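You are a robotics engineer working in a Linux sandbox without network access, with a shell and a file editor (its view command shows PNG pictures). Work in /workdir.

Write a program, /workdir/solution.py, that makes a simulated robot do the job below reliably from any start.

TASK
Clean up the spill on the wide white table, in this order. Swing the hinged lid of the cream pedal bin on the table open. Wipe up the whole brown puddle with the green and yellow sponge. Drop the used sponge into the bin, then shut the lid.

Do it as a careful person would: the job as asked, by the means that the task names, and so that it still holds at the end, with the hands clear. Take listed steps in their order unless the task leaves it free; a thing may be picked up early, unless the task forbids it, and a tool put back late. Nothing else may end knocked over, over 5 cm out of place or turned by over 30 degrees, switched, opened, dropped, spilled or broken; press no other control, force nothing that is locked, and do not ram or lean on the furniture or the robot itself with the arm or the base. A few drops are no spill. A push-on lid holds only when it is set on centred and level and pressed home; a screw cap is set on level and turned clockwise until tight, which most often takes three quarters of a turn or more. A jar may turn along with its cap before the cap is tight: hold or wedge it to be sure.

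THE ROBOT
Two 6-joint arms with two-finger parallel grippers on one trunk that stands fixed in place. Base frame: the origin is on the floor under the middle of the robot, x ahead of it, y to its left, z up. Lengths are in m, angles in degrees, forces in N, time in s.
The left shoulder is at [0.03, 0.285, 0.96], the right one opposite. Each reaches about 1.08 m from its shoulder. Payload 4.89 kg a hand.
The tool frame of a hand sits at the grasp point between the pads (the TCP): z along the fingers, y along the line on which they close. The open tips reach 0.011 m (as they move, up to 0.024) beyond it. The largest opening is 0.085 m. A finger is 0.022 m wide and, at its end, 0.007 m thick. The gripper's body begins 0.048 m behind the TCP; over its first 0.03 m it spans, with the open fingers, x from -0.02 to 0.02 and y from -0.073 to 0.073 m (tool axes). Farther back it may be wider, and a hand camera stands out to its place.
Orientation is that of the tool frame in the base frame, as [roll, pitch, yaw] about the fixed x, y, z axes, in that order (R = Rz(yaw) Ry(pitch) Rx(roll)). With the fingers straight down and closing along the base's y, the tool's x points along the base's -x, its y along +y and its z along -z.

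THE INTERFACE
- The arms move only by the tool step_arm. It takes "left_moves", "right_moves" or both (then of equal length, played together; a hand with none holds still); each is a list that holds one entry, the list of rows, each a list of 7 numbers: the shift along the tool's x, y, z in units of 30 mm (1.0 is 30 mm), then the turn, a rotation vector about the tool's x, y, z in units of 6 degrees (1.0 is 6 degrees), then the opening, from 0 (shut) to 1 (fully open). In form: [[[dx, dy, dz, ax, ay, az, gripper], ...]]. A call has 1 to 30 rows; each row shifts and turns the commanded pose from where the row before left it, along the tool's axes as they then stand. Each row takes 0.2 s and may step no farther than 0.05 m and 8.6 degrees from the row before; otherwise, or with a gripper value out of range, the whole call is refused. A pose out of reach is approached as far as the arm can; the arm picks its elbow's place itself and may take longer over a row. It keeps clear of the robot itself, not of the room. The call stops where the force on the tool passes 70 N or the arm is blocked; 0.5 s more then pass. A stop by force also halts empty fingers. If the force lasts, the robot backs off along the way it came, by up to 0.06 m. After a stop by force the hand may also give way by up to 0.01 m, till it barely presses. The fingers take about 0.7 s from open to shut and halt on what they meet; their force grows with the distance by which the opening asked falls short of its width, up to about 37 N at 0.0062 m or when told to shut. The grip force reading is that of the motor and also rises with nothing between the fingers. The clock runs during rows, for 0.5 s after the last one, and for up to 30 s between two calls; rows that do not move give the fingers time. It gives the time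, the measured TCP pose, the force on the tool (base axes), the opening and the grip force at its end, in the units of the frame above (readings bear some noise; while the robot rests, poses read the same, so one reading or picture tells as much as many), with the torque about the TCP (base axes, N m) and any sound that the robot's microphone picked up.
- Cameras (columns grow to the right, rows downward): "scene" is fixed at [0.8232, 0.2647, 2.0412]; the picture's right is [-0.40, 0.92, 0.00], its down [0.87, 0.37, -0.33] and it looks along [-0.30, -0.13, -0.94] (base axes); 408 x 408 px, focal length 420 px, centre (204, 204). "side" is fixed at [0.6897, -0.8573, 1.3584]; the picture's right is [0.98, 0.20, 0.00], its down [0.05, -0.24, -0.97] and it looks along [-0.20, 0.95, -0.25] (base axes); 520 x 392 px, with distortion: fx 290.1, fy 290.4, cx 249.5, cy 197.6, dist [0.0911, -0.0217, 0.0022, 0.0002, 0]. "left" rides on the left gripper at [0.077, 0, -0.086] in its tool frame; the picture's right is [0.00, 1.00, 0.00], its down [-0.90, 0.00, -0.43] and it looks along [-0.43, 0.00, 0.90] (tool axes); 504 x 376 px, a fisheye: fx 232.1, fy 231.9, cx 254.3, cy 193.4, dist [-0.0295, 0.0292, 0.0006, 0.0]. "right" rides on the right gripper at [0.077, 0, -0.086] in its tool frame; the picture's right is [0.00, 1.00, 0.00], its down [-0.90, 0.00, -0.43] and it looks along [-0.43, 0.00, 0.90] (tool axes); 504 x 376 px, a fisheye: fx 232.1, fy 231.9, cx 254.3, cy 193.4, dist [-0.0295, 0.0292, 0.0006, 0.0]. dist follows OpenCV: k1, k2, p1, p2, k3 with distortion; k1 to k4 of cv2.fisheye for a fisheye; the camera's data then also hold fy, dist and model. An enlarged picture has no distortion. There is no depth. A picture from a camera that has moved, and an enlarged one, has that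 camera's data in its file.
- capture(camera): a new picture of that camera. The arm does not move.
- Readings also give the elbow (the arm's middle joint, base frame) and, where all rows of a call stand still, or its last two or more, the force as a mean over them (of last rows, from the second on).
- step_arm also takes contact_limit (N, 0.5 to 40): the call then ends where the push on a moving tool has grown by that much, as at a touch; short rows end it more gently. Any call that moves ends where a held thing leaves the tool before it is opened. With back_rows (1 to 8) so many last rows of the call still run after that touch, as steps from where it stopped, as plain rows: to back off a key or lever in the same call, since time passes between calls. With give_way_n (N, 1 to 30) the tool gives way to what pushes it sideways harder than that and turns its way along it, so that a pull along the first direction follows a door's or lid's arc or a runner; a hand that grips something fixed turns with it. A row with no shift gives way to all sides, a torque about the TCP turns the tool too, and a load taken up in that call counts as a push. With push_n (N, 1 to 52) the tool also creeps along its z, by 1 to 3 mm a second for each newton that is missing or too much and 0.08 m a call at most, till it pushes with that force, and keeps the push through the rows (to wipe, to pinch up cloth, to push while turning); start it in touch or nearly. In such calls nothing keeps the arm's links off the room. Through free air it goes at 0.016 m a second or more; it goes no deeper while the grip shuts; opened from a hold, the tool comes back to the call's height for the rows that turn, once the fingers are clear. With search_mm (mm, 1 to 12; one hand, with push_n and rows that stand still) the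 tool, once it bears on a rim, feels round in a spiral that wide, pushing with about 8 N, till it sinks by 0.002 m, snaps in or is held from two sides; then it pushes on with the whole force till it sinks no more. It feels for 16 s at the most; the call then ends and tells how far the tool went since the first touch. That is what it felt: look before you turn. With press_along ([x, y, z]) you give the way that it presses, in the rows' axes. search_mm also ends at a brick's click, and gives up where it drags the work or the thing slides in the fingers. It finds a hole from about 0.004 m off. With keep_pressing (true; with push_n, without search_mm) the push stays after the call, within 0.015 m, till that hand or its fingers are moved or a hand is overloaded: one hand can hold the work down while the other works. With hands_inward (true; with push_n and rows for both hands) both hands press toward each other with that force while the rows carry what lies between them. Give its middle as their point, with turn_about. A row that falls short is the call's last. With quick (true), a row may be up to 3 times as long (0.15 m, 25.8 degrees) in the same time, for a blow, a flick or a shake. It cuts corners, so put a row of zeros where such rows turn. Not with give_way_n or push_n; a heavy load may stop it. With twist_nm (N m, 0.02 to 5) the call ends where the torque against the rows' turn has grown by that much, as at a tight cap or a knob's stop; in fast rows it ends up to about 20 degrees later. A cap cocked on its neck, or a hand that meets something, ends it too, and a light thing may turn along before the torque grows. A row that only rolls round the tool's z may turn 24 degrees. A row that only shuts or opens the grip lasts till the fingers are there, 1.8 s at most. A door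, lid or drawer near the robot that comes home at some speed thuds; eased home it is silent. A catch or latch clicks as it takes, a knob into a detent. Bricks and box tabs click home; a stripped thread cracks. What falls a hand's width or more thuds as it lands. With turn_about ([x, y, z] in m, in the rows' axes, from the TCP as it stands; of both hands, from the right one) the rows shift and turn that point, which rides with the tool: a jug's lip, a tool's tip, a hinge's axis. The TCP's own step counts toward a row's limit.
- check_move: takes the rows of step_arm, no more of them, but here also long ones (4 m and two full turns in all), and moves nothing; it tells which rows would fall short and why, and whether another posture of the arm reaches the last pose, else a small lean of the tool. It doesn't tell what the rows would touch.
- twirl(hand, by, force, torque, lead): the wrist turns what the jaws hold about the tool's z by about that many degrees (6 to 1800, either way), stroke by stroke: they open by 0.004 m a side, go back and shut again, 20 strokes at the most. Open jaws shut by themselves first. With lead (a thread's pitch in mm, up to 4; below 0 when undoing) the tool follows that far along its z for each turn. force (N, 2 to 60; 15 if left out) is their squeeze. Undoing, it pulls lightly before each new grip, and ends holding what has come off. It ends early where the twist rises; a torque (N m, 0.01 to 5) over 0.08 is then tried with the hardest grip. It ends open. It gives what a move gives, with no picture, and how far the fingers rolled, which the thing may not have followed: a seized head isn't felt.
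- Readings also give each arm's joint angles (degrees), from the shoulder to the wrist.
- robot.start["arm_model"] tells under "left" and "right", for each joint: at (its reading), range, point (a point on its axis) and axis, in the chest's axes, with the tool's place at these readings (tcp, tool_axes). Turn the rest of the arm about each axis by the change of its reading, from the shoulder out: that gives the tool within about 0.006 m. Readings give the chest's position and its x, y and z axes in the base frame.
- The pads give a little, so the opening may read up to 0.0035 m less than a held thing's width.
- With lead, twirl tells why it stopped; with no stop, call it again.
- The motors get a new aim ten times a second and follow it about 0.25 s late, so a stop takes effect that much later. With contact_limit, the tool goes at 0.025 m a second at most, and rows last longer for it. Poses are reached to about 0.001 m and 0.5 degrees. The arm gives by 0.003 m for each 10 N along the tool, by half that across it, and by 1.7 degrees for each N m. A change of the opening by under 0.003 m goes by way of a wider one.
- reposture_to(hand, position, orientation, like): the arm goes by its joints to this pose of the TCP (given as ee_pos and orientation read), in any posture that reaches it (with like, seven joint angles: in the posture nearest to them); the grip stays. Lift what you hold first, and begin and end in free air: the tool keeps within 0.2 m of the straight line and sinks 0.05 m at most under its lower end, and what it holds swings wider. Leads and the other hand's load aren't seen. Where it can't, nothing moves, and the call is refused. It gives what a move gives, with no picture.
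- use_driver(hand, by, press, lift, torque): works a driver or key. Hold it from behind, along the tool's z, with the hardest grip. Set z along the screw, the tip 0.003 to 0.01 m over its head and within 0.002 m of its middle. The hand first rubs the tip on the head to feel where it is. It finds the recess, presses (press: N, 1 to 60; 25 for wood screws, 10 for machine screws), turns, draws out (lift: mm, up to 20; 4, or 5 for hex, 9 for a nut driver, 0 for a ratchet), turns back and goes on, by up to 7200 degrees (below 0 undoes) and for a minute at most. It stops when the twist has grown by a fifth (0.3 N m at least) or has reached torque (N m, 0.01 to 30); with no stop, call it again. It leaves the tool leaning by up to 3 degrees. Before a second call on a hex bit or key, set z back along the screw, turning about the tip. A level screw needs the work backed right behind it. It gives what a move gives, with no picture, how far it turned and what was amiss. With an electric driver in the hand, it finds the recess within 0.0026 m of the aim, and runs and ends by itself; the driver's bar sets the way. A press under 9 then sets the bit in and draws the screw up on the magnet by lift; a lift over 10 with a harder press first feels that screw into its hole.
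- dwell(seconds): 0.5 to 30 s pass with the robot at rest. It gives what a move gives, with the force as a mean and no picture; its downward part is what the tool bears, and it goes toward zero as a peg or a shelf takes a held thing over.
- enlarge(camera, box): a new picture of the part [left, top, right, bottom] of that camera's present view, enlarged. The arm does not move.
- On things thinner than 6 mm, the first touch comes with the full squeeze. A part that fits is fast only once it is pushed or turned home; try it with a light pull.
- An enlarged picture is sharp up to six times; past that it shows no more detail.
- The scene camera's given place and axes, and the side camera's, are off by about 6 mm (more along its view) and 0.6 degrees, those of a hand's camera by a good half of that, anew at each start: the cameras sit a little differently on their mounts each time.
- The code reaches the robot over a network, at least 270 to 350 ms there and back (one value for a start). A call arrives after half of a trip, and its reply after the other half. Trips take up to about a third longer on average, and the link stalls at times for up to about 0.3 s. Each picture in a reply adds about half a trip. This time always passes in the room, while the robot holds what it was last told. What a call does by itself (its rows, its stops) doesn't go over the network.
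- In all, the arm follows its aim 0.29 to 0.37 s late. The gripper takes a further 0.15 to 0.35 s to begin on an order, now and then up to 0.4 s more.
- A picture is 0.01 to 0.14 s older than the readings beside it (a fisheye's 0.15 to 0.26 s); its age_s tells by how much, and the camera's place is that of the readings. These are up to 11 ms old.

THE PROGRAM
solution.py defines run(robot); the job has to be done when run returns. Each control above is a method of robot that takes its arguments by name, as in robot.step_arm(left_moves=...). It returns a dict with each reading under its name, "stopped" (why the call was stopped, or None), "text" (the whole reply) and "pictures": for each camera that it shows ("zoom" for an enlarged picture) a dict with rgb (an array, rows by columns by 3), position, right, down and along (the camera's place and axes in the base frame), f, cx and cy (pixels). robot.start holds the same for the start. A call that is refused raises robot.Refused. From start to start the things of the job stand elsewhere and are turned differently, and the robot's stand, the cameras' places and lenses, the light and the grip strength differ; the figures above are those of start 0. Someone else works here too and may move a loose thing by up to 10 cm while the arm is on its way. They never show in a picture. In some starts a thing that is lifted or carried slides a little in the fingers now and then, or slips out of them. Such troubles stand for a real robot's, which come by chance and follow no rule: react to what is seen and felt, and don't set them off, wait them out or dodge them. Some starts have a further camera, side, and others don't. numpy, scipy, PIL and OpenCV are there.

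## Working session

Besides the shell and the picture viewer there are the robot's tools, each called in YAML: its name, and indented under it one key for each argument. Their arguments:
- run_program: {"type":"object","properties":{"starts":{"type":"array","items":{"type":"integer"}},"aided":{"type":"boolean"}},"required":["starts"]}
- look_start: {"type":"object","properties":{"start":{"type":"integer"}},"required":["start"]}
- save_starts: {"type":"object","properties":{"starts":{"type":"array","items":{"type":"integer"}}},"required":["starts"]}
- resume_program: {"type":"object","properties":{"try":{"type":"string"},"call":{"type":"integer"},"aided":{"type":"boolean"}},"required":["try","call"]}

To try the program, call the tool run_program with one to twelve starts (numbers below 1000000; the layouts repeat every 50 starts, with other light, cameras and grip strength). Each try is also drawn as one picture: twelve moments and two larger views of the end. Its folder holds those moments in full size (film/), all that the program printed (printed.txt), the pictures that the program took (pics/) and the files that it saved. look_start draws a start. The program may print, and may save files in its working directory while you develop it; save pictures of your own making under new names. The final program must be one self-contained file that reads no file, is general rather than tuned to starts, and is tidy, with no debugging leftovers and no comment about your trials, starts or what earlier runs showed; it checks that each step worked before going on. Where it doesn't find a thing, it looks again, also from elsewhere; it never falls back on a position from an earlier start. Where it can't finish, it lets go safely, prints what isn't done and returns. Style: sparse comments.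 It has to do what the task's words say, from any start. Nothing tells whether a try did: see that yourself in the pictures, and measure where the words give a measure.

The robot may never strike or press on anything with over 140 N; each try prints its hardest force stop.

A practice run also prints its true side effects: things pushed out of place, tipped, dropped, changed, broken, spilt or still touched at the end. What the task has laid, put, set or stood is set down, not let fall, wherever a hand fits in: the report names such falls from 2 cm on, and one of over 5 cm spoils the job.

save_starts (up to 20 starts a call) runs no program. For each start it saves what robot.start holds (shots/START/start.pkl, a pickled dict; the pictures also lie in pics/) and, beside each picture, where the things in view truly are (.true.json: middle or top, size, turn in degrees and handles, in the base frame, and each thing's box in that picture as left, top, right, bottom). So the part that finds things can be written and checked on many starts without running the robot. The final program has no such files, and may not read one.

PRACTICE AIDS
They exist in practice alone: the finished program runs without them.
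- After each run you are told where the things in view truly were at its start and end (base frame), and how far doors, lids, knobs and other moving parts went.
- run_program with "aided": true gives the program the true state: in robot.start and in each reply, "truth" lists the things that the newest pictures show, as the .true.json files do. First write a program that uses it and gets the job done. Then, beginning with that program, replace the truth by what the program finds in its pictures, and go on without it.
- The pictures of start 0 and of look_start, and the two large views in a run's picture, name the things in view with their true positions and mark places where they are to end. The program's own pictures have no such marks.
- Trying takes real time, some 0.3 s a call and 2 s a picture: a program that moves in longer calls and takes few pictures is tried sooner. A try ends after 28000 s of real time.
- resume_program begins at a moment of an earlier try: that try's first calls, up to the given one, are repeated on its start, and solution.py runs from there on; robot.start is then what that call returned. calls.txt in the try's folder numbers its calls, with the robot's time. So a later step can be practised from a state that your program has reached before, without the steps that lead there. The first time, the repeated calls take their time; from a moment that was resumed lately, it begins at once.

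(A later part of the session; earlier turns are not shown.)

run_program:
  starts: [40,41,42,43,44,45,46,47,48,49]

```text
start 40: the program ran to its end; ended at 240 s after 71 calls; force stops 0; side effects: none; picture: runs/032_start40/film.png
truly, at the start (base frame, m): pedal bin lid middle [0.598, 0.385, 1.108], turned to -0.0 degrees (shut 0.0, open 94.0); sponge middle [0.884, -0.288, 0.761]; pedal bin middle [0.598, 0.384, 0.917], turned -173.0 degrees
truly, at the end (base frame, m): pedal bin lid middle [0.598, 0.385, 1.108], turned to -0.0 degrees (shut 0.0, open 94.0); sponge middle [0.586, 0.434, 0.785]; pedal bin middle [0.598, 0.384, 0.917], turned -173.0 degrees
truly, parts that move: pedal bin lid turns from 0 (shut) to 94 (open) degrees: -0 at the start, -0 to 90 on the way, -0 at the end; pedal turns from 0 (shut) to 6 (open) degrees: -0 at the start, -0 to -0 on the way, -0 at the end; ultraviolet torch button slides from 0 (shut) to 2 (open) mm: -0 at the start, -0 to -0 on the way, -0 at the end; jet lighter trigger slides from 0 (shut) to 2 (open) mm: -0 at the start, -0 to -0 on the way, -0 at the end
While dropping the sponge into the bin: the sponge is not seen in the bin.
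All done.

start 41: the program ran to its end; ended at 252 s after 73 calls; force stops 0; side effects: none; picture: runs/032_start41/film.png
truly, at the start (base frame, m): pedal bin lid middle [0.63, 0.292, 1.108], turned to -0.0 degrees (shut 0.0, open 94.0); sponge middle [0.739, -0.394, 0.761]; pedal bin middle [0.63, 0.293, 0.917], turned -12.0 degrees
truly, at the end (base frame, m): pedal bin lid middle [0.63, 0.292, 1.108], turned to -0.0 degrees (shut 0.0, open 94.0); sponge middle [0.631, 0.331, 0.785]; pedal bin middle [0.63, 0.293, 0.917], turned -12.0 degrees
truly, parts that move: pedal bin lid turns from 0 (shut) to 94 (open) degrees: -0 at the start, -0 to 90.2 on the way, -0 at the end; pedal turns from 0 (shut) to 6 (open) degrees: -0 at the start, -0 to -0 on the way, -0 at the end; jet lighter trigger slides from 0 (shut) to 2 (open) mm: -0 at the start, -0 to -0 on the way, -0 at the end; ultraviolet torch button slides from 0 (shut) to 2 (open) mm: -0 at the start, -0 to -0 on the way, -0 at the end
All done.

start 42: the program ran to its end; ended at 221 s after 65 calls; force stops 0; side effects: none; picture: runs/032_start42/film.png
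truly, at the start (base frame, m): pedal bin lid middle [0.639, 0.361, 1.108], turned to -0.0 degrees (shut 0.0, open 94.0); sponge middle [0.535, -0.234, 0.761]; pedal bin middle [0.639, 0.362, 0.917], turned 15.0 degrees
truly, at the end (base frame, m): pedal bin lid middle [0.639, 0.361, 1.108], turned to -0.0 degrees (shut 0.0, open 94.0); sponge middle [0.673, 0.372, 0.785]; pedal bin middle [0.639, 0.362, 0.917], turned 15.0 degrees
truly, parts that move: pedal bin lid turns from 0 (shut) to 94 (open) degrees: -0 at the start, -0 to 90.1 on the way, -0 at the end; pedal turns from 0 (shut) to 6 (open) degrees: -0 at the start, -0 to -0 on the way, -0 at the end; jet lighter trigger slides from 0 (shut) to 2 (open) mm: -0 at the start, -0 to -0 on the way, -0 at the end
All done.

start 43: the program ran to its end; ended at 227 s after 69 calls; force stops 0; side effects: none; picture: runs/032_start43/film.png
truly, at the start (base frame, m): pedal bin lid middle [0.634, 0.22, 1.108], turned to -0.0 degrees (shut 0.0, open 94.0); sponge middle [0.728, -0.256, 0.761]; pedal bin middle [0.633, 0.22, 0.917], turned 107.0 degrees
truly, at the end (base frame, m): pedal bin lid middle [0.634, 0.22, 1.108], turned to -0.0 degrees (shut 0.0, open 94.0); sponge middle [0.627, 0.239, 0.785]; pedal bin middle [0.633, 0.22, 0.917], turned 107.0 degrees
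truly, parts that move: pedal bin lid turns from 0 (shut) to 94 (open) degrees: -0 at the start, -0 to 89.9 on the way, -0 at the end; pedal turns from 0 (shut) to 6 (open) degrees: -0 at the start, -0 to -0 on the way, -0 at the end; ultraviolet torch button slides from 0 (shut) to 2 (open) mm: -0 at the start, -0 to -0 on the way, -0 at the end; jet lighter trigger slides from 0 (shut) to 2 (open) mm: -0 at the start, -0 to -0 on the way, -0 at the end
All done.

start 44: the program ran to its end; ended at 232 s after 73 calls; force stops 0; side effects: none; picture: runs/032_start44/film.png
truly, at the start (base frame, m): pedal bin lid middle [0.617, 0.283, 1.108], turned to -0.0 degrees (shut 0.0, open 94.0); sponge middle [0.605, -0.384, 0.761]; pedal bin middle [0.617, 0.282, 0.917], turned -165.0 degrees
truly, at the end (base frame, m): pedal bin lid middle [0.617, 0.283, 1.108], turned to -0.0 degrees (shut 0.0, open 94.0); sponge middle [0.626, 0.302, 0.785]; pedal bin middle [0.617, 0.282, 0.917], turned -165.0 degrees
truly, parts that move: pedal bin lid turns from 0 (shut) to 94 (open) degrees: -0 at the start, -0 to 90.2 on the way, -0 at the end; pedal turns from 0 (shut) to 6 (open) degrees: -0 at the start, -0 to -0 on the way, -0 at the end; ultraviolet torch button slides from 0 (shut) to 2 (open) mm: -0 at the start, -0 to -0 on the way, -0 at the end; jet lighter trigger slides from 0 (shut) to 2 (open) mm: -0 at the start, -0 to -0 on the way, -0 at the end
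All done.

start 45: the program ran to its end; ended at 344 s after 103 calls; force stops 0; side effects: none; picture: runs/032_start45/film.png
truly, at the start (base frame, m): pedal bin lid middle [0.626, 0.48, 1.108], turned to -0.0 degrees (shut 0.0, open 94.0); sponge middle [0.702, -0.405, 0.761]; pedal bin middle [0.625, 0.48, 0.917], turned 95.0 degrees
truly, at the end (base frame, m): pedal bin lid middle [0.626, 0.48, 1.108], turned to -0.0 degrees (shut 0.0, open 94.0); sponge middle [0.614, 0.454, 0.785]; pedal bin middle [0.625, 0.48, 0.917], turned 95.0 degrees
truly, parts that move: pedal bin lid turns from 0 (shut) to 94 (open) degrees: -0 at the start, -0 to 89.9 on the way, -0 at the end; pedal turns from 0 (shut) to 6 (open) degrees: -0 at the start, -0 to -0 on the way, -0 at the end; ultraviolet torch button slides from 0 (shut) to 2 (open) mm: -0 at the start, -0 to -0 on the way, -0 at the end; jet lighter trigger slides from 0 (shut) to 2 (open) mm: -0 at the start, -0 to -0 on the way, -0 at the end
While dropping the sponge into the bin: the sponge is not seen in the bin.
The sponge was let go over the bin, but shows neither in it nor on the table.
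All done.

start 46: the program ran to its end; ended at 114 s after 36 calls; force stops 0; side effects: sponge was laid on the spill, not wiped over it; picture: runs/032_start46/film.png
truly, at the start (base frame, m): pedal bin lid middle [0.643, 0.128, 1.108], turned to -0.0 degrees (shut 0.0, open 94.0); sponge middle [0.645, -0.405, 0.761]; pedal bin middle [0.644, 0.128, 0.917], turned -90.0 degrees
truly, at the end (base frame, m): pedal bin lid middle [0.783, 0.127, 1.22], turned to 89.9 degrees (shut 0.0, open 94.0); sponge middle [0.645, -0.405, 0.761]; pedal bin middle [0.644, 0.128, 0.917], turned -91.0 degrees
truly, parts that move: pedal bin lid turns from 0 (shut) to 94 (open) degrees: -0 at the start, -0 to 89.9 on the way, 89.9 at the end; pedal turns from 0 (shut) to 6 (open) degrees: -0 at the start, -0 to -0 on the way, -0 at the end; jet lighter trigger slides from 0 (shut) to 2 (open) mm: -0 at the start, -0 to -0 on the way, -0 at the end
While wiping up the puddle: the place is out of reach.
While wiping up the puddle: the place is out of reach.
While wiping up the puddle: the place is out of reach.
While wiping up the puddle: the place is out of reach.
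While wiping up the puddle: the place is out of reach.
While wiping up the puddle: the place is out of reach.
While wiping up the puddle: the place is out of reach.
While wiping up the puddle: the place is out of reach.
While wiping up the puddle: the place is out of reach.
While wiping up the puddle: the place is out of reach.
Not done: wiping up the puddle, dropping the sponge into the bin, shutting the lid.

start 47: the program ran to its end; ended at 244 s after 69 calls; force stops 0; side effects: none; picture: runs/032_start47/film.png
truly, at the start (base frame, m): pedal bin lid middle [0.59, 0.252, 1.108], turned to -0.0 degrees (shut 0.0, open 94.0); sponge middle [0.686, -0.457, 0.761]; pedal bin middle [0.59, 0.251, 0.917], turned -174.0 degrees
truly, at the end (base frame, m): pedal bin lid middle [0.59, 0.252, 1.108], turned to -0.0 degrees (shut 0.0, open 94.0); sponge middle [0.609, 0.266, 0.785]; pedal bin middle [0.59, 0.251, 0.917], turned -174.0 degrees
truly, parts that move: pedal bin lid turns from 0 (shut) to 94 (open) degrees: -0 at the start, -0 to 90.3 on the way, -0 at the end; pedal turns from 0 (shut) to 6 (open) degrees: -0 at the start, -0 to -0 on the way, -0 at the end; ultraviolet torch button slides from 0 (shut) to 2 (open) mm: -0 at the start, -0 to -0 on the way, -0 at the end; jet lighter trigger slides from 0 (shut) to 2 (open) mm: -0 at the start, -0 to -0 on the way, -0 at the end
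All done.

start 48: the program ran to its end; ended at 235 s after 67 calls; force stops 0; side effects: none; picture: runs/032_start48/film.png
truly, at the start (base frame, m): pedal bin lid middle [0.618, 0.093, 1.108], turned to -0.0 degrees (shut 0.0, open 94.0); sponge middle [0.535, -0.283, 0.761]; pedal bin middle [0.619, 0.093, 0.917], turned -74.0 degrees
truly, at the end (base frame, m): pedal bin lid middle [0.618, 0.093, 1.108], turned to -0.0 degrees (shut 0.0, open 94.0); sponge middle [0.619, 0.067, 0.785]; pedal bin middle [0.619, 0.093, 0.917], turned -74.0 degrees
truly, parts that move: pedal bin lid turns from 0 (shut) to 94 (open) degrees: -0 at the start, -0 to 90 on the way, -0 at the end; pedal turns from 0 (shut) to 6 (open) degrees: -0 at the start, -0 to -0 on the way, -0 at the end; jet lighter trigger slides from 0 (shut) to 2 (open) mm: -0 at the start, -0 to -0 on the way, -0 at the end
All done.

start 49: the program ran to its end; ended at 275 s after 74 calls; force stops 0; side effects: none; picture: runs/032_start49/film.png
truly, at the start (base frame, m): pedal bin lid middle [0.655, 0.347, 1.108], turned to -0.0 degrees (shut 0.0, open 94.0); sponge middle [0.638, -0.442, 0.761]; pedal bin middle [0.655, 0.348, 0.917], turned -16.0 degrees
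truly, at the end (base frame, m): pedal bin lid middle [0.655, 0.347, 1.108], turned to -0.0 degrees (shut 0.0, open 94.0); sponge middle [0.69, 0.398, 0.785]; pedal bin middle [0.655, 0.348, 0.917], turned -16.0 degrees
truly, parts that move: pedal bin lid turns from 0 (shut) to 94 (open) degrees: -0 at the start, -0 to 89.9 on the way, -0 at the end; ultraviolet torch button slides from 0 (shut) to 2 (open) mm: -0 at the start, -0 to -0 on the way, -0 at the end; pedal turns from 0 (shut) to 6 (open) degrees: -0 at the start, -0 to -0 on the way, -0 at the end; jet lighter trigger slides from 0 (shut) to 2 (open) mm: -0 at the start, -0 to -0 on the way, -0 at the end
All done.
```

```bash
cd /workdir; ls; ls runs | tail -15; cat chk.py; wc -l p1.py p2.py p3.py p4.py solution.py
```

```text
__pycache__
build.sh
chk.py
dbg.py
ds.py
e1.py
e10.py
e2.py
e3.py
e4.py
e5.py
e6.py
e7.py
e8.py
e9.py
ed.py
feas.py
final.sh
inj.py
kin.py
lay.py
lib0.py
mock.py
mont.py
mp.py
p1.py
p1_old.py
p2.py
p3.py
p4.py
pics
pr.sh
runs
shots
solution.py
start0
summ.py
t1.py
t10.py
t11.py
t12.py
t13.py
t14.py
t15.py
t16.py
t17.py
t18.py
t19.py
t2.py
t20.py
t21.py
t22.py
t23.py
t24.py
t25.py
t26.py
t27.py
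t28.py
t29.py
t3.py
t30.py
t31.py
t32.py
t4.py
t5.py
t6.py
t7.py
t8.py
t9.py
v
030_start7437
030_start7532
030_start7606
030_start7721
031_start90012
032_start40
032_start41
032_start42
032_start43
032_start44
032_start45
032_start46
032_start47
032_start48
032_start49
"""Per run: puddle before, after-wipe view, in-bin view, last view, film end."""
from t3 import *
import sys,os,json
def tool(cam):
    y=cam['right']; z=turned(cam['along'],y,CAMERA_TILT); R=tool_axes(z,y); return cam['position']-R@CAMERA_AT,R
def plan(v,c,half=0.15):
    P,C,seen=v.plan_view(c,(half,half),2*half/260,TABLE_Z); return np.clip(C[::-1,::-1]*200,0,255).astype(np.uint8)[:260,:260]
def crop(im): return cv2.resize(im[:330,87:417],(260,260),interpolation=cv2.INTER_AREA)
def row(d):
    fs=sorted(f for f in glob.glob(d+'/pics/*.png') if f.endswith(('left.png','right.png')))
    cams=[pic(f) for f in fs]; V=[View(c,own(c,0.085)) for c in cams]
    far=Bin(np.array([5.,5.]),0.)
    pc=next(p for p in (find_puddle(v,far) for v in V[:2]) if p is not None).mean(0)
    T=vec(*pc,TABLE_Z)
    def off(v,deg): 
        w=T-v.eye; w/=norm(w); return norm(w-turned(v.axes[2],v.axes[0],deg))
    before=[v for v in V if off(v,14)<0.06]; after=[v for v in V if off(v,30)<0.06 and norm(T-v.eye)<0.52]
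    tops=[v for v in V if v.eye[2]>1.3 and norm(turned(v.axes[2],v.axes[0],14)+UP)<0.3]
    ims=[plan(before[0] if before else V[1],pc),plan(after[-1],pc) if after else np.zeros((260,260,3),np.uint8)]
    inb=tops[-2].rgb; ims+=[crop((255*(inb/255)**0.45).astype(np.uint8)),crop(tops[-1].rgb.astype(np.uint8))]
    last=cv2.imread(sorted(glob.glob(d+'/film/*.png'))[-1])[...,::-1]; ims.append(cv2.resize(last,(260,260),interpolation=cv2.INTER_AREA))
    ims=[np.ascontiguousarray(i) for i in ims]
    cv2.putText(ims[0],os.path.basename(d),(4,16),0,0.55,(200,0,0),2); return ims
if __name__=='__main__': mont(sum([row(d) for d in sys.argv[1:]],[]),5,'v/m.png')
   545 p1.py
    71 p2.py
   333 p3.py
   400 p4.py
  1327 solution.py
  2676 total
```

```bash
cd /workdir; cat p1.py
```

```text
"""Open the pedal bin, wipe up the puddle, drop the sponge into the bin and shut the lid.

Lengths are in metres and angles in degrees, in the base frame unless named otherwise.
"""
from contextlib import suppress
from dataclasses import dataclass, replace
from itertools import product

import cv2
import numpy as np
from scipy.ndimage import binary_fill_holes, map_coordinates
from scipy.optimize import minimize
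from scipy.spatial.transform import Rotation

UP = np.array([0.0, 0.0, 1.0])

# Sizes of the things of the job.
TABLE_Z, TABLE_FRONT = 0.745, 0.47
SPONGE_LENGTH, SPONGE_WIDTH, SPONGE_HEIGHT, GREEN_LAYER = 0.09, 0.06, 0.032, 0.008
BIN_RADIUS, RIM_Z, HINGE_Z = 0.126, 1.09, 1.094
TAB_Z, TAB_REACH, TAB_HALF_WIDTH = 1.096, 0.145, 0.0375
PEDAL = 0.14, 0.177, 0.047, 0.787  # near and far edge, half width, height
LID_OPEN = 90.0

# Sizes and joint ranges of the arms.
SIDE = {"left": 1, "right": -1}
OTHER = {"left": "right", "right": "left"}
UPPER_ARM, FOREARM, WRIST_OFFSET, WRIST_LINK, HAND_LENGTH = 0.425, 0.392, 0.134, 0.1, 0.242
JOINT_MIN = np.array([-170.0, -95.0, 2.0, -66.0, -170.0, -175.0])
JOINT_MAX = np.array([170.0, 112.0, 164.0, 273.0, 170.0, 175.0])
FULL_OPENING, FINGER_TIP = 0.085, 0.023
CAMERA_AT, CAMERA_TILT = np.array([0.077, 0.0, -0.086]), 25.5

# How the work is done.
CAGE_OPENING, STAND_OFF = 0.04, 0.055
GRASP_Z, HOVER_Z = TABLE_Z + 0.03, TABLE_Z + 0.195
SQUEEZE = 0.7  # share of the sponge's width that is left between the fingers
WIPE_FORCE, WIPE_MARGIN = 2.5, 0.018
NEAR_BIN = 0.28  # within this of its middle, the bin may hinder a grasp


class Failed(Exception):
    """A step of the job could not be done."""


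class NoWay(Failed):
    """An arm has no free way to a pose."""


# ---------------------------------------------------------------- geometry

def sin(degrees):
    return np.sin(np.radians(degrees))


def cos(degrees):
    return np.cos(np.radians(degrees))


def norm(v):
    return np.linalg.norm(v, axis=-1)


def dot(a, b):
    return (a * b).sum(-1)


def col(a):
    return np.asarray(a, float)[..., None]


def vec(*parts):
    return np.stack(np.broadcast_arrays(*parts), -1).astype(float)


def ramp(x, start, end):
    return np.clip((np.asarray(x, float) - start) / (end - start), 0, 1)


def level(heading):
    return vec(cos(heading), sin(heading), 0)


def bearing(v):
    return np.degrees(np.arctan2(v[..., 1], v[..., 0]))


def tool_axes(z, y):
    return np.stack(np.broadcast_arrays(np.cross(y, z), y, z), -1)


def turned(v, axis, angle):
    return (v * col(cos(angle)) + np.cross(axis, v) * col(sin(angle))
            + axis * col(dot(axis, v) * (1 - cos(angle))))


def pointing_down(yaw, lean=0.0, toward=0.0):
    """Tool axes with the camera on the side `yaw` and the fingers leaning toward a heading."""
    axis = level(np.add(toward, -90))
    return tool_axes(turned(-UP, axis, lean), turned(level(np.add(yaw, -90)), axis, lean))


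def outside(*gaps):
    """Signed distance to a solid, from the distances beyond each of its faces."""
    gaps = vec(*gaps)
    return norm(np.maximum(gaps, 0)) + np.minimum(gaps.max(-1), 0)


# ---------------------------------------------------------------- arm model

def shoulder(hand):
    return np.array([0.06, 0.42 * SIDE[hand], 0.96])


def joints_for(hand, position, axes):
    """Joint angles in the elbow-up posture; NaN where the pose is out of reach."""
    side, x, z = SIDE[hand], axes[..., 0], axes[..., 2]
    wrist = position - HAND_LENGTH * z - shoulder(hand)
    with np.errstate(invalid="ignore", divide="ignore"):
        swing = bearing(wrist) + side * np.degrees(np.arcsin(WRIST_OFFSET / norm(wrist[..., :2])))
        ahead, across = level(swing), level(swing + 90)
        link = np.cross(z, across)
        link /= col(norm(link))
        end = wrist - WRIST_LINK * link
        far, high = dot(end, ahead), end[..., 2]
        elbow = np.arccos((far ** 2 + high ** 2 - UPPER_ARM ** 2 - FOREARM ** 2) / (2 * UPPER_ARM * FOREARM))
        lift = np.arctan2(far, high) - np.arctan2(FOREARM * np.sin(elbow), UPPER_ARM + FOREARM * np.cos(elbow))
        pitch = lift + elbow - np.arctan2(-link[..., 2], dot(link, ahead))
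        yaw = np.arccos(np.clip(-side * dot(z, across), -1, 1))
        roll = side * np.arctan2(dot(np.cross(link, x), z), -dot(link, x))
    q = np.degrees(vec(-side * np.radians(swing), lift, elbow, pitch, yaw, roll))
    q[..., 3] = (q[..., 3] + 76) % 360 - 76
    return q


def arm_frames(hand, q):
    """Tool position and axes, and the arm's joint places and directions."""
    side = SIDE[hand]
    ahead, across = level(-side * q[..., 0]), level(90 - side * q[..., 0])
    slope = q[..., 1] + q[..., 2]
    elbow = shoulder(hand) + UPPER_ARM * (col(sin(q[..., 1])) * ahead + col(cos(q[..., 1])) * UP)
    end = elbow + FOREARM * (col(sin(slope)) * ahead + col(cos(slope)) * UP)
    link = turned(ahead, across, slope - q[..., 3])
    z = col(sin(q[..., 4])) * np.cross(across, link) - side * col(cos(q[..., 4])) * across
    x = turned(-link, z, -side * q[..., 5])
    position = end - side * WRIST_OFFSET * across + WRIST_LINK * link + HAND_LENGTH * z
    return position, tool_axes(z, np.cross(z, x)), (elbow, end, -side * across, link)


def tool_pose(hand, q):
    return arm_frames(hand, q)[:2]


def arm_spheres(hand, q):
    """Spheres that cover the upper arm, the forearm and the wrist, as (centres, radii) each."""
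    position, axes, (elbow, end, inward, link) = arm_frames(hand, q)
    root, bend = shoulder(hand) + 0 * elbow, end + WRIST_OFFSET * inward
    upper = [root - 0.1 * UP, root] + [root + k * (elbow - root) + 0.138 * inward for k in np.linspace(0, 1, 7)]
    fore = [elbow + k * (end - elbow) for k in np.linspace(0, 1, 8)]
    wrist = [end - 0.02 * inward, end + 0.065 * inward, bend - 0.025 * link, bend + 0.04 * link]
    wrist += [position - k * axes[..., 2] for k in (0.265, 0.21)]
    return [(np.stack(part, -2), np.full(len(part), radius))
            for part, radius in ((upper, 0.068), (fore, 0.055), (wrist, 0.05))]


def hand_spheres(position, axes, opening, fingers=True, sponge=False):
    half = opening / 2
    parts = [(0, 0, -0.17, 0.045), (0, 0, -0.135, 0.045), (0, 0, -0.1, 0.042),
             (0.082, 0, -0.097, 0.033), (0.05, 0, -0.125, 0.025)]
    for s in (-1, 1):
        parts.append((0, s * (0.03 + half / 2), -0.072, 0.026))
        if fingers:
            parts += [(0, s * (half + 0.013), -0.036, 0.022), (0, s * (half + 0.003), -0.008, 0.013),
                      (0, s * (half + 0.003), 0.011, 0.013)]
        if sponge:
            parts += [(x, s * 0.014, 0.018, 0.022) for x in (-0.028, 0, 0.028)]
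    parts = np.array(parts)
    return position[..., None, :] + parts[:, :3] @ np.swapaxes(axes, -1, -2), parts[:, 3]


def joined(parts):
    return np.concatenate([p[0] for p in parts], -2), np.concatenate([p[1] for p in parts])


def gap_between(a, b):
    return (norm(a[0][..., :, None, :] - b[0][..., None, :, :]) - a[1][:, None] - b[1]).min((-1, -2))


def posture_ease(q):
    """1 or more for a relaxed posture, 0 at the margin of a joint limit or a singularity."""
    ease = np.minimum.reduce([(np.minimum(q - JOINT_MIN, JOINT_MAX - q).min(-1) - 4) / 20,
                              (q[..., 2] - 12) / 25, (78 - abs(q[..., 4] - 90)) / 25])
    return np.nan_to_num(ease, nan=-9)


# ---------------------------------------------------------------- room model

def lid_top(radius):
    """Height of the lid's upper face over the middle of the tab."""
    return np.where(radius < BIN_RADIUS + 0.002, 0.011 + 0.018 * (1 - (radius / BIN_RADIUS) ** 2), 0.003)


@dataclass(frozen=True)
class Bin:
    centre: np.ndarray
    heading: float  # from the hinge to the tab
    angle: float = 0.0
    doubt: float = 0.0  # further margin while its pose is not measured

    def lid_frame(self):
        """Middle of the lid, and its axes: toward the tab, along the hinge, out of its top."""
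        front, across = level(self.heading), level(self.heading + 90)
        out, top = turned(front, -across, self.angle), turned(UP, -across, self.angle)
        hinge = vec(*self.centre, HINGE_Z) - BIN_RADIUS * front
        return hinge + BIN_RADIUS * out + (TAB_Z - HINGE_Z) * top, tool_axes(top, across)

    def distance(self, points):
        offset, z = points - vec(*self.centre, 0), points[..., 2]
        front, across = offset @ level(self.heading), abs(offset @ level(self.heading + 90))
        wall = outside(abs(np.hypot(front, across) - 0.12) - 0.008, z - HINGE_Z)
        pedal = outside(abs(front - 0.15) - 0.028, across - 0.048, z - 0.8)
        hinge = outside(abs(front + 0.128) - 0.014, across - 0.04, abs(z - 1.08) - 0.03)
        middle, axes = self.lid_frame()
        r, t, n = np.moveaxis((points - middle[..., None, :]) @ axes, -1, 0)
        radius = np.hypot(r, t)
        lid = outside(radius - BIN_RADIUS, -n - 0.004, n - lid_top(np.minimum(radius, BIN_RADIUS)))
        tab = outside(abs(r - 0.13) - 0.016, abs(t) - TAB_HALF_WIDTH, abs(n) - 0.003)
        return np.minimum.reduce([wall, pedal, hinge, lid, tab]) - self.doubt


@dataclass(frozen=True)
class Room:
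    """What one arm has to keep clear of."""
    hand: str
    bin: Bin
    other_arm: tuple
    opening: float = FULL_OPENING
    sponge: bool = False
    fingers: bool = True
    work_spots: tuple = ()  # where the hand may come down
    lowest: float = TABLE_Z - 0.05

    def bounds(self, points):
        x, y, z = np.moveaxis(points, -1, 0)
        floor = 0.88 + 0.12 * ramp(x, 0.7, 0.9)
        for spot in self.work_spots:
            floor = np.minimum(floor, self.lowest + 2 * np.maximum(norm(points[..., :2] - spot) - 0.13, 0))
        mast = outside(abs(x + 0.07) - 0.07, abs(y) - 0.04 - 0.08 * ramp(z, 1.3, 1.4), z - 1.6)
        return np.minimum.reduce([z - floor, 1.79 - z, 0.95 - abs(y), mast])

    def clearance(self, q):
        upper, fore, wrist = arm_spheres(self.hand, q)
        position, axes = tool_pose(self.hand, q)
        hand = hand_spheres(position, axes, self.opening, self.fingers, self.sponge)
        centres, radii = moving = joined([(upper[0][..., 3:, :], upper[1][3:]), fore, wrist, hand])
        gaps = [(np.minimum(self.bounds(centres), self.bin.distance(centres)) - radii).min(-1),
                gap_between(moving, self.other_arm) - 0.03,
                gap_between(joined([wrist, hand]), upper) - 0.01, gap_between(hand, fore) - 0.005]
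        if self.sponge:  # keep it over the table in case it slips
            gaps.append(np.maximum(position[..., 0] - TABLE_FRONT - 0.03, 0.01 * ramp(position[..., 0], 0.4, 0.5)))
        return np.nan_to_num(np.minimum.reduce(gaps), nan=-1)

    def ease(self, q):
        """Up to 1 with room to spare and a relaxed posture, 0 or less where the arm should not go."""
        return np.minimum(np.minimum(posture_ease(q), 1), (self.clearance(q) - 0.008) / 0.03)


def whole_arm(hand, q):
    return joined(arm_spheres(hand, q) + [hand_spheres(*tool_pose(hand, q), FULL_OPENING)])


# ---------------------------------------------------------------- planning

def best_poses(room, low, high, build, samples=3000):
    """Search parameters for the pose sequence that the arm follows with the most room to spare.

    build(parameters) gives positions, axes, an ease of its own and a cost. Returns the
    candidates that work, best first, as (score, parameters).
    """
    rng = np.random.default_rng(0)
    low, high = np.array(low, float), np.array(high, float)
    kept, kept_scores, kept_ease = np.empty((0, len(low))), np.empty(0), np.empty(0)
    trial = rng.uniform(low, high, (samples, len(low)))
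    for spread in (0.15, 0.1, 0.06, 0.03, 0):
        position, axes, ease, cost = build(trial)
        q = joints_for(room.hand, position, axes)
        ease = np.minimum(np.minimum(ease, 1), posture_ease(q).min(1))
        jump = np.nan_to_num(abs(np.diff(q, axis=1))).max((1, 2), initial=0)
        ease = np.minimum(ease, (45 - jump) / 15)
        pick = np.argsort(cost - ease)[:max(300, 4000 // q.shape[1])]
        ease = np.minimum(ease[pick], room.ease(q[pick]).min(1))
        kept, kept_ease = np.vstack([kept, trial[pick]]), np.append(kept_ease, ease)
        kept_scores = np.append(kept_scores, ease - cost[pick] - (ease <= 0))
        order = np.argsort(-kept_scores)
        seeds = kept[rng.choice(order[:40], samples // 3)]
        trial = np.clip(seeds + spread * (high - low) * rng.normal(size=seeds.shape), low, high)
    return [(kept_scores[i], kept[i]) for i in order if kept_ease[i] > 0]


def between(start, end, step):
    count = int(abs(end - start).max() / step) + 1
    return start + col(np.linspace(0, 1, count + 1)) * (end - start)


def find_path(room, start, goal, margin):
    """Joint waypoints from start to goal that keep the margin from the room, or None."""
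    ends = np.array([start, goal])
    end_gap, end_ease = room.clearance(ends) - 0.003, posture_ease(ends) - 0.02

    def is_free(a, b):
        q = between(a, b, 1.5)
        leeway = ramp(abs(q[:, None] - ends).max(-1), 4, 20)
        gap = np.minimum((end_gap + 1.3 * margin * leeway).min(1), margin)
        ease = np.minimum((end_ease + 0.3 * leeway).min(1), 0.2)
        return (posture_ease(q) >= ease).all() and (room.clearance(q) >= gap).all()

    def trace(tree, index):
        return [] if index is None else trace(tree, tree[index][1]) + [tree[index][0]]

    def nearest(tree, q):
        return int(norm((np.array([node[0] for node in tree]) - q) * [2, 2, 1.5, 1, 1, 0.5]).argmin())

    if is_free(start, goal):
        return [start, goal]
    rng = np.random.default_rng(0)
    low, high = ends.min(0) - 45, ends.max(0) + 45
    trees = [[(start, None)], [(goal, None)]]
    for attempt in range(2500):
        grown, other = trees[attempt % 2], trees[1 - attempt % 2]
        aim = rng.uniform(low, high)
        parent = nearest(grown, aim)
        q = grown[parent][0]
        q = q + (aim - q) * min(1, rng.uniform(8, 35) / abs(aim - q).max())
        if not is_free(grown[parent][0], q):
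            continue
        grown.append((q, parent))
        meet = nearest(other, q)
        if is_free(q, other[meet][0]):
            path = trace(grown, len(grown) - 1) + trace(other, meet)[::-1]
            break
    else:
        return None
    path = path[::-1] if attempt % 2 else path
    for _ in range(60):
        if len(path) == 2:
            break
        i, j = sorted(rng.choice(len(path) - 1, 2, replace=False))
        a, b = (path[k] + rng.uniform() * (path[k + 1] - path[k]) for k in (i, j))
        if is_free(a, b):
            path = path[:i + 1] + [a, b] + path[j + 1:]
    short = [0]
    while short[-1] < len(path) - 1:
        i = short[-1]
        short.append(next(j for j in range(len(path) - 1, i, -1) if j == i + 1 or is_free(path[i], path[j])))
    return [path[i] for i in short]


def cage_poses(bin_, style, shutting, angle, slack=0.0, back=0.0):
    """Poses with the lid's tab loose between the fingers, and the play that it has there.

    style holds the hand's turn and pitch against the shut and the open lid, its roll against the
    open lid and the camera's side. The lid lies on the lower finger at slack 0 and is midway
    between the fingers at 0.5; back draws the hand off along the fingers. For shutting, the
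    upper finger reaches the tab too, to push the lid over its balance.
    """
    turn0, turn1, pitch0, pitch1, roll, side = np.moveaxis(style[..., None], -2, 0)
    part = np.asarray(angle) / LID_OPEN
    turn, pitch = turn0 + part * (turn1 - turn0), pitch0 + part * (pitch1 - pitch0)
    ahead = vec(-cos(turn), sin(turn), 0)
    z = col(cos(pitch)) * ahead - col(sin(pitch)) * UP
    y = turned(col(sin(pitch)) * ahead + col(cos(pitch)) * UP, z, part * roll)
    pad = np.array([(x, 0, -d) for x in (-0.011, 0, 0.011) for d in np.linspace(0, 0.06, 16)])
    pad = pad @ np.swapaxes(tool_axes(z, y), -1, -2)
    lower, upper = (pad + s * CAGE_OPENING / 2 * y[..., None, :] for s in (-1, 1))

    both = shutting * ramp(angle, 15, 60)
    lead = (2 * both * (pitch < 0) - 1) * CAGE_OPENING / 2 * sin(pitch)
    t = -(0.018 + lead) * sin(turn) - 0.01 * sin(2 * turn)
    depth = BIN_RADIUS + 0.0055
    r_lower, r_upper = ((np.sqrt(np.maximum(depth ** 2 - (f[..., 1] + col(t)) ** 2, 0)) - f[..., 0]).max(-1)
                        for f in (lower, upper))
    tip = vec(r_lower + both * np.minimum(r_upper - r_lower, 0), t, 0)

    def over_lid(finger):
        r, t, n = np.moveaxis(finger + tip[..., None, :], -1, 0)
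        radius = np.hypot(r, t)
        return (radius < BIN_RADIUS + 0.002) | ((r < TAB_REACH + 0.002) & (abs(t) < TAB_HALF_WIDTH + 0.002)), n, radius

    covered, n, _ = over_lid(lower)
    support = np.where(covered, n, -0.1).max(-1) + 0.003
    covered, n, radius = over_lid(upper)
    play = np.where(covered, n - lid_top(radius), 0.04).min(-1) - support
    tip[..., 2] = -support - slack * play
    middle, lid = replace(bin_, angle=np.asarray(angle, float)).lid_frame()
    local = tip - z * col(FINGER_TIP + np.asarray(back))
    return middle + (lid @ local[..., None])[..., 0], lid @ tool_axes(z, y * col(np.where(side < 0, -1, 1))), play


def lid_styles(room, shutting):
    """Ways in which this hand can swing the lid all the way, best first."""
    angle = np.array([0, 0, *np.linspace(0, LID_OPEN, 10), LID_OPEN])
    slack = np.array([0.5, 0.5] + [0] * 10 + [0.5])
    back = np.array([STAND_OFF] + [0] * 11 + [STAND_OFF])

    def build(style):
        position, axes, play = cage_poses(room.bin, style, shutting, angle, slack, back)
        twist = abs(style[:, 1] - style[:, 0]) / 2 + abs(style[:, 2:4]).sum(1) + 1.5 * abs(style[:, 4])
        return position, axes, (play.min(1) - 0.012) / 0.012, twist / 250

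    swinging = replace(room, bin=replace(room.bin, angle=angle), opening=CAGE_OPENING, fingers=False)
    return best_poses(swinging, [-85, -85, 0, -50, -30, -1], [85, 85, 35, 35, 30, 1], build)


def drop_pose(bin_, choice):
    """The pose with the held sponge over the bin's mouth."""
    off, heading, height, yaw, lean, toward = np.moveaxis(choice, -1, 0)
    axes = pointing_down(yaw, lean, toward)
    sponge = vec(*bin_.centre, RIM_Z) + col(off) * level(heading) + col(height) * UP
    return sponge - 0.02 * axes[..., 2], axes


def drop_choices(room):
    def build(choice):
        position, axes = drop_pose(room.bin, choice[:, None])
        tilt = abs(axes[:, 0, 2, 1])  # a tilted hand lets the sponge lie on its lower finger
        cost = 8 * choice[:, 0] + 3 * abs(choice[:, 2]) + choice[:, 4] / 300 + tilt
        return position, axes, (0.45 - tilt) / 0.25, cost

    holding = replace(room, opening=FULL_OPENING, sponge=True)
    return best_poses(holding, [0, -270, -0.02, -270, 0, -180], [0.045, 270, 0.15, 270, 80, 180], build, 20000)


def view_pose(room, target, choice):
    """The pose in which the hand's camera sees the target above the fingers and what they hold."""
    distance, yaw, lean, toward = np.moveaxis(choice, -1, 0)
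    sight = pointing_down(yaw, lean, toward)
    y = sight[..., 1]
    axes = tool_axes(turned(sight[..., 2], y, CAMERA_TILT - (30 if room.sponge else 14)), y)
    return target - col(distance) * sight[..., 2] - axes @ CAMERA_AT, axes


def view_choices(room, start, target, near, along, right=None):
    """Views of the target from a distance of near or more, best with the camera's axes as given."""
    def build(choice):
        position, axes = view_pose(room, target, choice[:, None])
        sight = pointing_down(*choice[:, 1:].T)
        way = np.nan_to_num(abs(joints_for(room.hand, position, axes)[:, 0] - start)).max(-1)
        turn = way / 600 if right is None else norm(sight[..., 1] - right)
        return position, axes, 1, 1.5 * norm(sight[..., 2] - along) + choice[:, 0] - near + turn

    return best_poses(room, [near, -270, 0, -270], [near + 0.17, 270, 50, 270], build, 4500)


def grasp_pose(sponge, choice, z):
    """The pose with the fingers across the sponge's width, at the height z."""
    yaw, lean, toward = np.moveaxis(choice, -1, 0)
    yaw = sponge.heading + 180 * np.round((yaw - sponge.heading) / 180)
    axes = pointing_down(yaw, lean, toward)
    return vec(*sponge.centre, z) - 0.015 * axes[..., 2] * [1, 1, 0], axes


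def grasp_choices(room, sponge):
    def build(choice):
        choice[:, 0] = sponge.heading + 180 * np.round((choice[:, 0] - sponge.heading) / 180)
        position, axes = grasp_pose(sponge, choice[:, None], np.array([HOVER_Z, GRASP_Z]))
        camera = position[:, 0] + axes[:, 0] @ CAMERA_AT
        outward = ramp(camera[:, 0], 0.7, 1.0) + ramp(abs(camera[:, 1]), 0.45, 0.75)
        return position, axes, 1, choice[:, 1] / 12 + outward

    return best_poses(replace(room, work_spots=(sponge.centre,)), [-270, 0, -180], [270, 18, 180], build, 1500)


def pushing_poses(sponge, choice):
    """Poses in which the shut fingertips come down behind the sponge and push it along its length."""
    along, height = np.array([[-0.075, -0.075, -0.075, 0, 0.075, 0.055], [0.2, 0.06, 0.015, 0.015, 0.015, 0.2]])
    yaw, lean, toward, sense = np.moveaxis(choice[..., None] + 0 * along, -2, 0)
    axes = pointing_down(yaw, lean, toward)
    tips = vec(*sponge.centre, TABLE_Z + height) + col(along * np.sign(sense)) * level(sponge.heading)
    return tips - FINGER_TIP * axes[..., 2], axes


def pushing_choices(room, sponge):
    def build(choice):
        ahead = col(np.sign(choice[:, 3:]) * [0.04, 0.08, 0.13]) * level(sponge.heading)
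        middles = vec(*sponge.centre, GRASP_Z) + ahead
        past_bin = room.bin.distance(middles).min(1) - sponge.width / 2 + 0.006
        on_table = 0.17 - abs(middles[:, -1, 0] - TABLE_FRONT - 0.21)
        return *pushing_poses(sponge, choice), np.minimum(past_bin, on_table) / 0.02, choice[:, 1] / 60

    shut = replace(room, opening=0.0, work_spots=(sponge.centre,))
    return best_poses(shut, [-270, 0, -180, -1], [270, 25, 180, 1], build)


def sweep(spots, yaw, width):
    """Points of lanes on which the sponge, moving across its length, passes over all the spots."""
    u, v = spots @ level(yaw)[:2], spots @ level(yaw + 90)[:2]

    def ends(values, reach, least):
        middle, half = (values.min() + values.max()) / 2, max(np.ptp(values) / 2 - reach, least)
        return middle - half, middle + half

    first, last = ends(u, SPONGE_LENGTH / 2 - WIPE_MARGIN, 0)
    corners = []
    for lane in np.linspace(first, last, int(np.ceil((last - first) / 0.035)) + 1):
        covered = v[abs(u - lane) < SPONGE_LENGTH / 2]
        if len(covered):
            stroke = ends(covered, width / 2 - WIPE_MARGIN - 0.005, 0.02)[::1 if len(corners) % 4 else -1]
            corners += [lane * level(yaw) + end * level(yaw + 90) + GRASP_Z * UP for end in stroke]
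    return np.vstack([between(a, b, 0.01)[:-1] for a, b in zip(corners, corners[1:])] + [corners[-1]])


def wiping_choices(room, start, spots, width, gap):
    """Round trips that wipe the spots twice, with their tool axes; the sponge stays gap away from the bin."""
    outline = np.array([(x, y, 0) for x in np.linspace(-0.5, 0.5, 5) for y in (-0.55, 0, 0.55)])
    room = replace(room, sponge=False, work_spots=(spots.mean(0),))
    choices = []
    for yaw in range(-180, 180, 10):
        path, axes = sweep(spots, yaw, width), pointing_down(yaw)
        footprint = path[:, None] + (outline * [SPONGE_LENGTH, width, 0]) @ axes.T
        excess = np.maximum(gap - room.bin.distance(footprint).min(1), 0)
        path += col(excess) * level(bearing(path - vec(*room.bin.centre, 0)))
        q = joints_for(room.hand, path + col([[0], [0.5], [1]]) * (HOVER_Z - GRASP_Z) * UP, axes)
        ease = room.ease(q)
        entry = (ease.min(0) + norm(path[:, :2] - room.bin.centre)).argmax()
        ease = min(ease[0].min(), ease[:, entry].min())
        if ease > 0:
            tour = np.vstack([path[entry:], path[-2::-1], path[1:entry + 1]])
            choices.append((ease - 20 * excess.max() - abs(q[2, entry] - start).max() / 600, (tour, axes)))
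    return sorted(choices, key=lambda choice: -choice[0])


def laying_place(places, giver, taker=None):
    """The best place and tool axes for one arm to lay the sponge down, and for another to take it."""
    axes = pointing_down(np.arange(0, 360, 20))
    best, best_score = None, -np.inf
    for place in places:
        position = vec(*place, np.array([[GRASP_Z], [HOVER_Z]]))
        ease, *other = (replace(room, work_spots=(place,)).ease(joints_for(room.hand, position, axes)).min(0)
                        for room in (giver, taker) if room)
        for either_way in other:
            ease = np.minimum(ease, np.maximum(either_way, np.roll(either_way, len(axes) // 2)))
        score = ease.max() - 2 * abs(place[0] - TABLE_FRONT - 0.14)
        if ease.max() > 0 and score > best_score:
            best, best_score = (place, axes[ease.argmax()]), score
    return best
```

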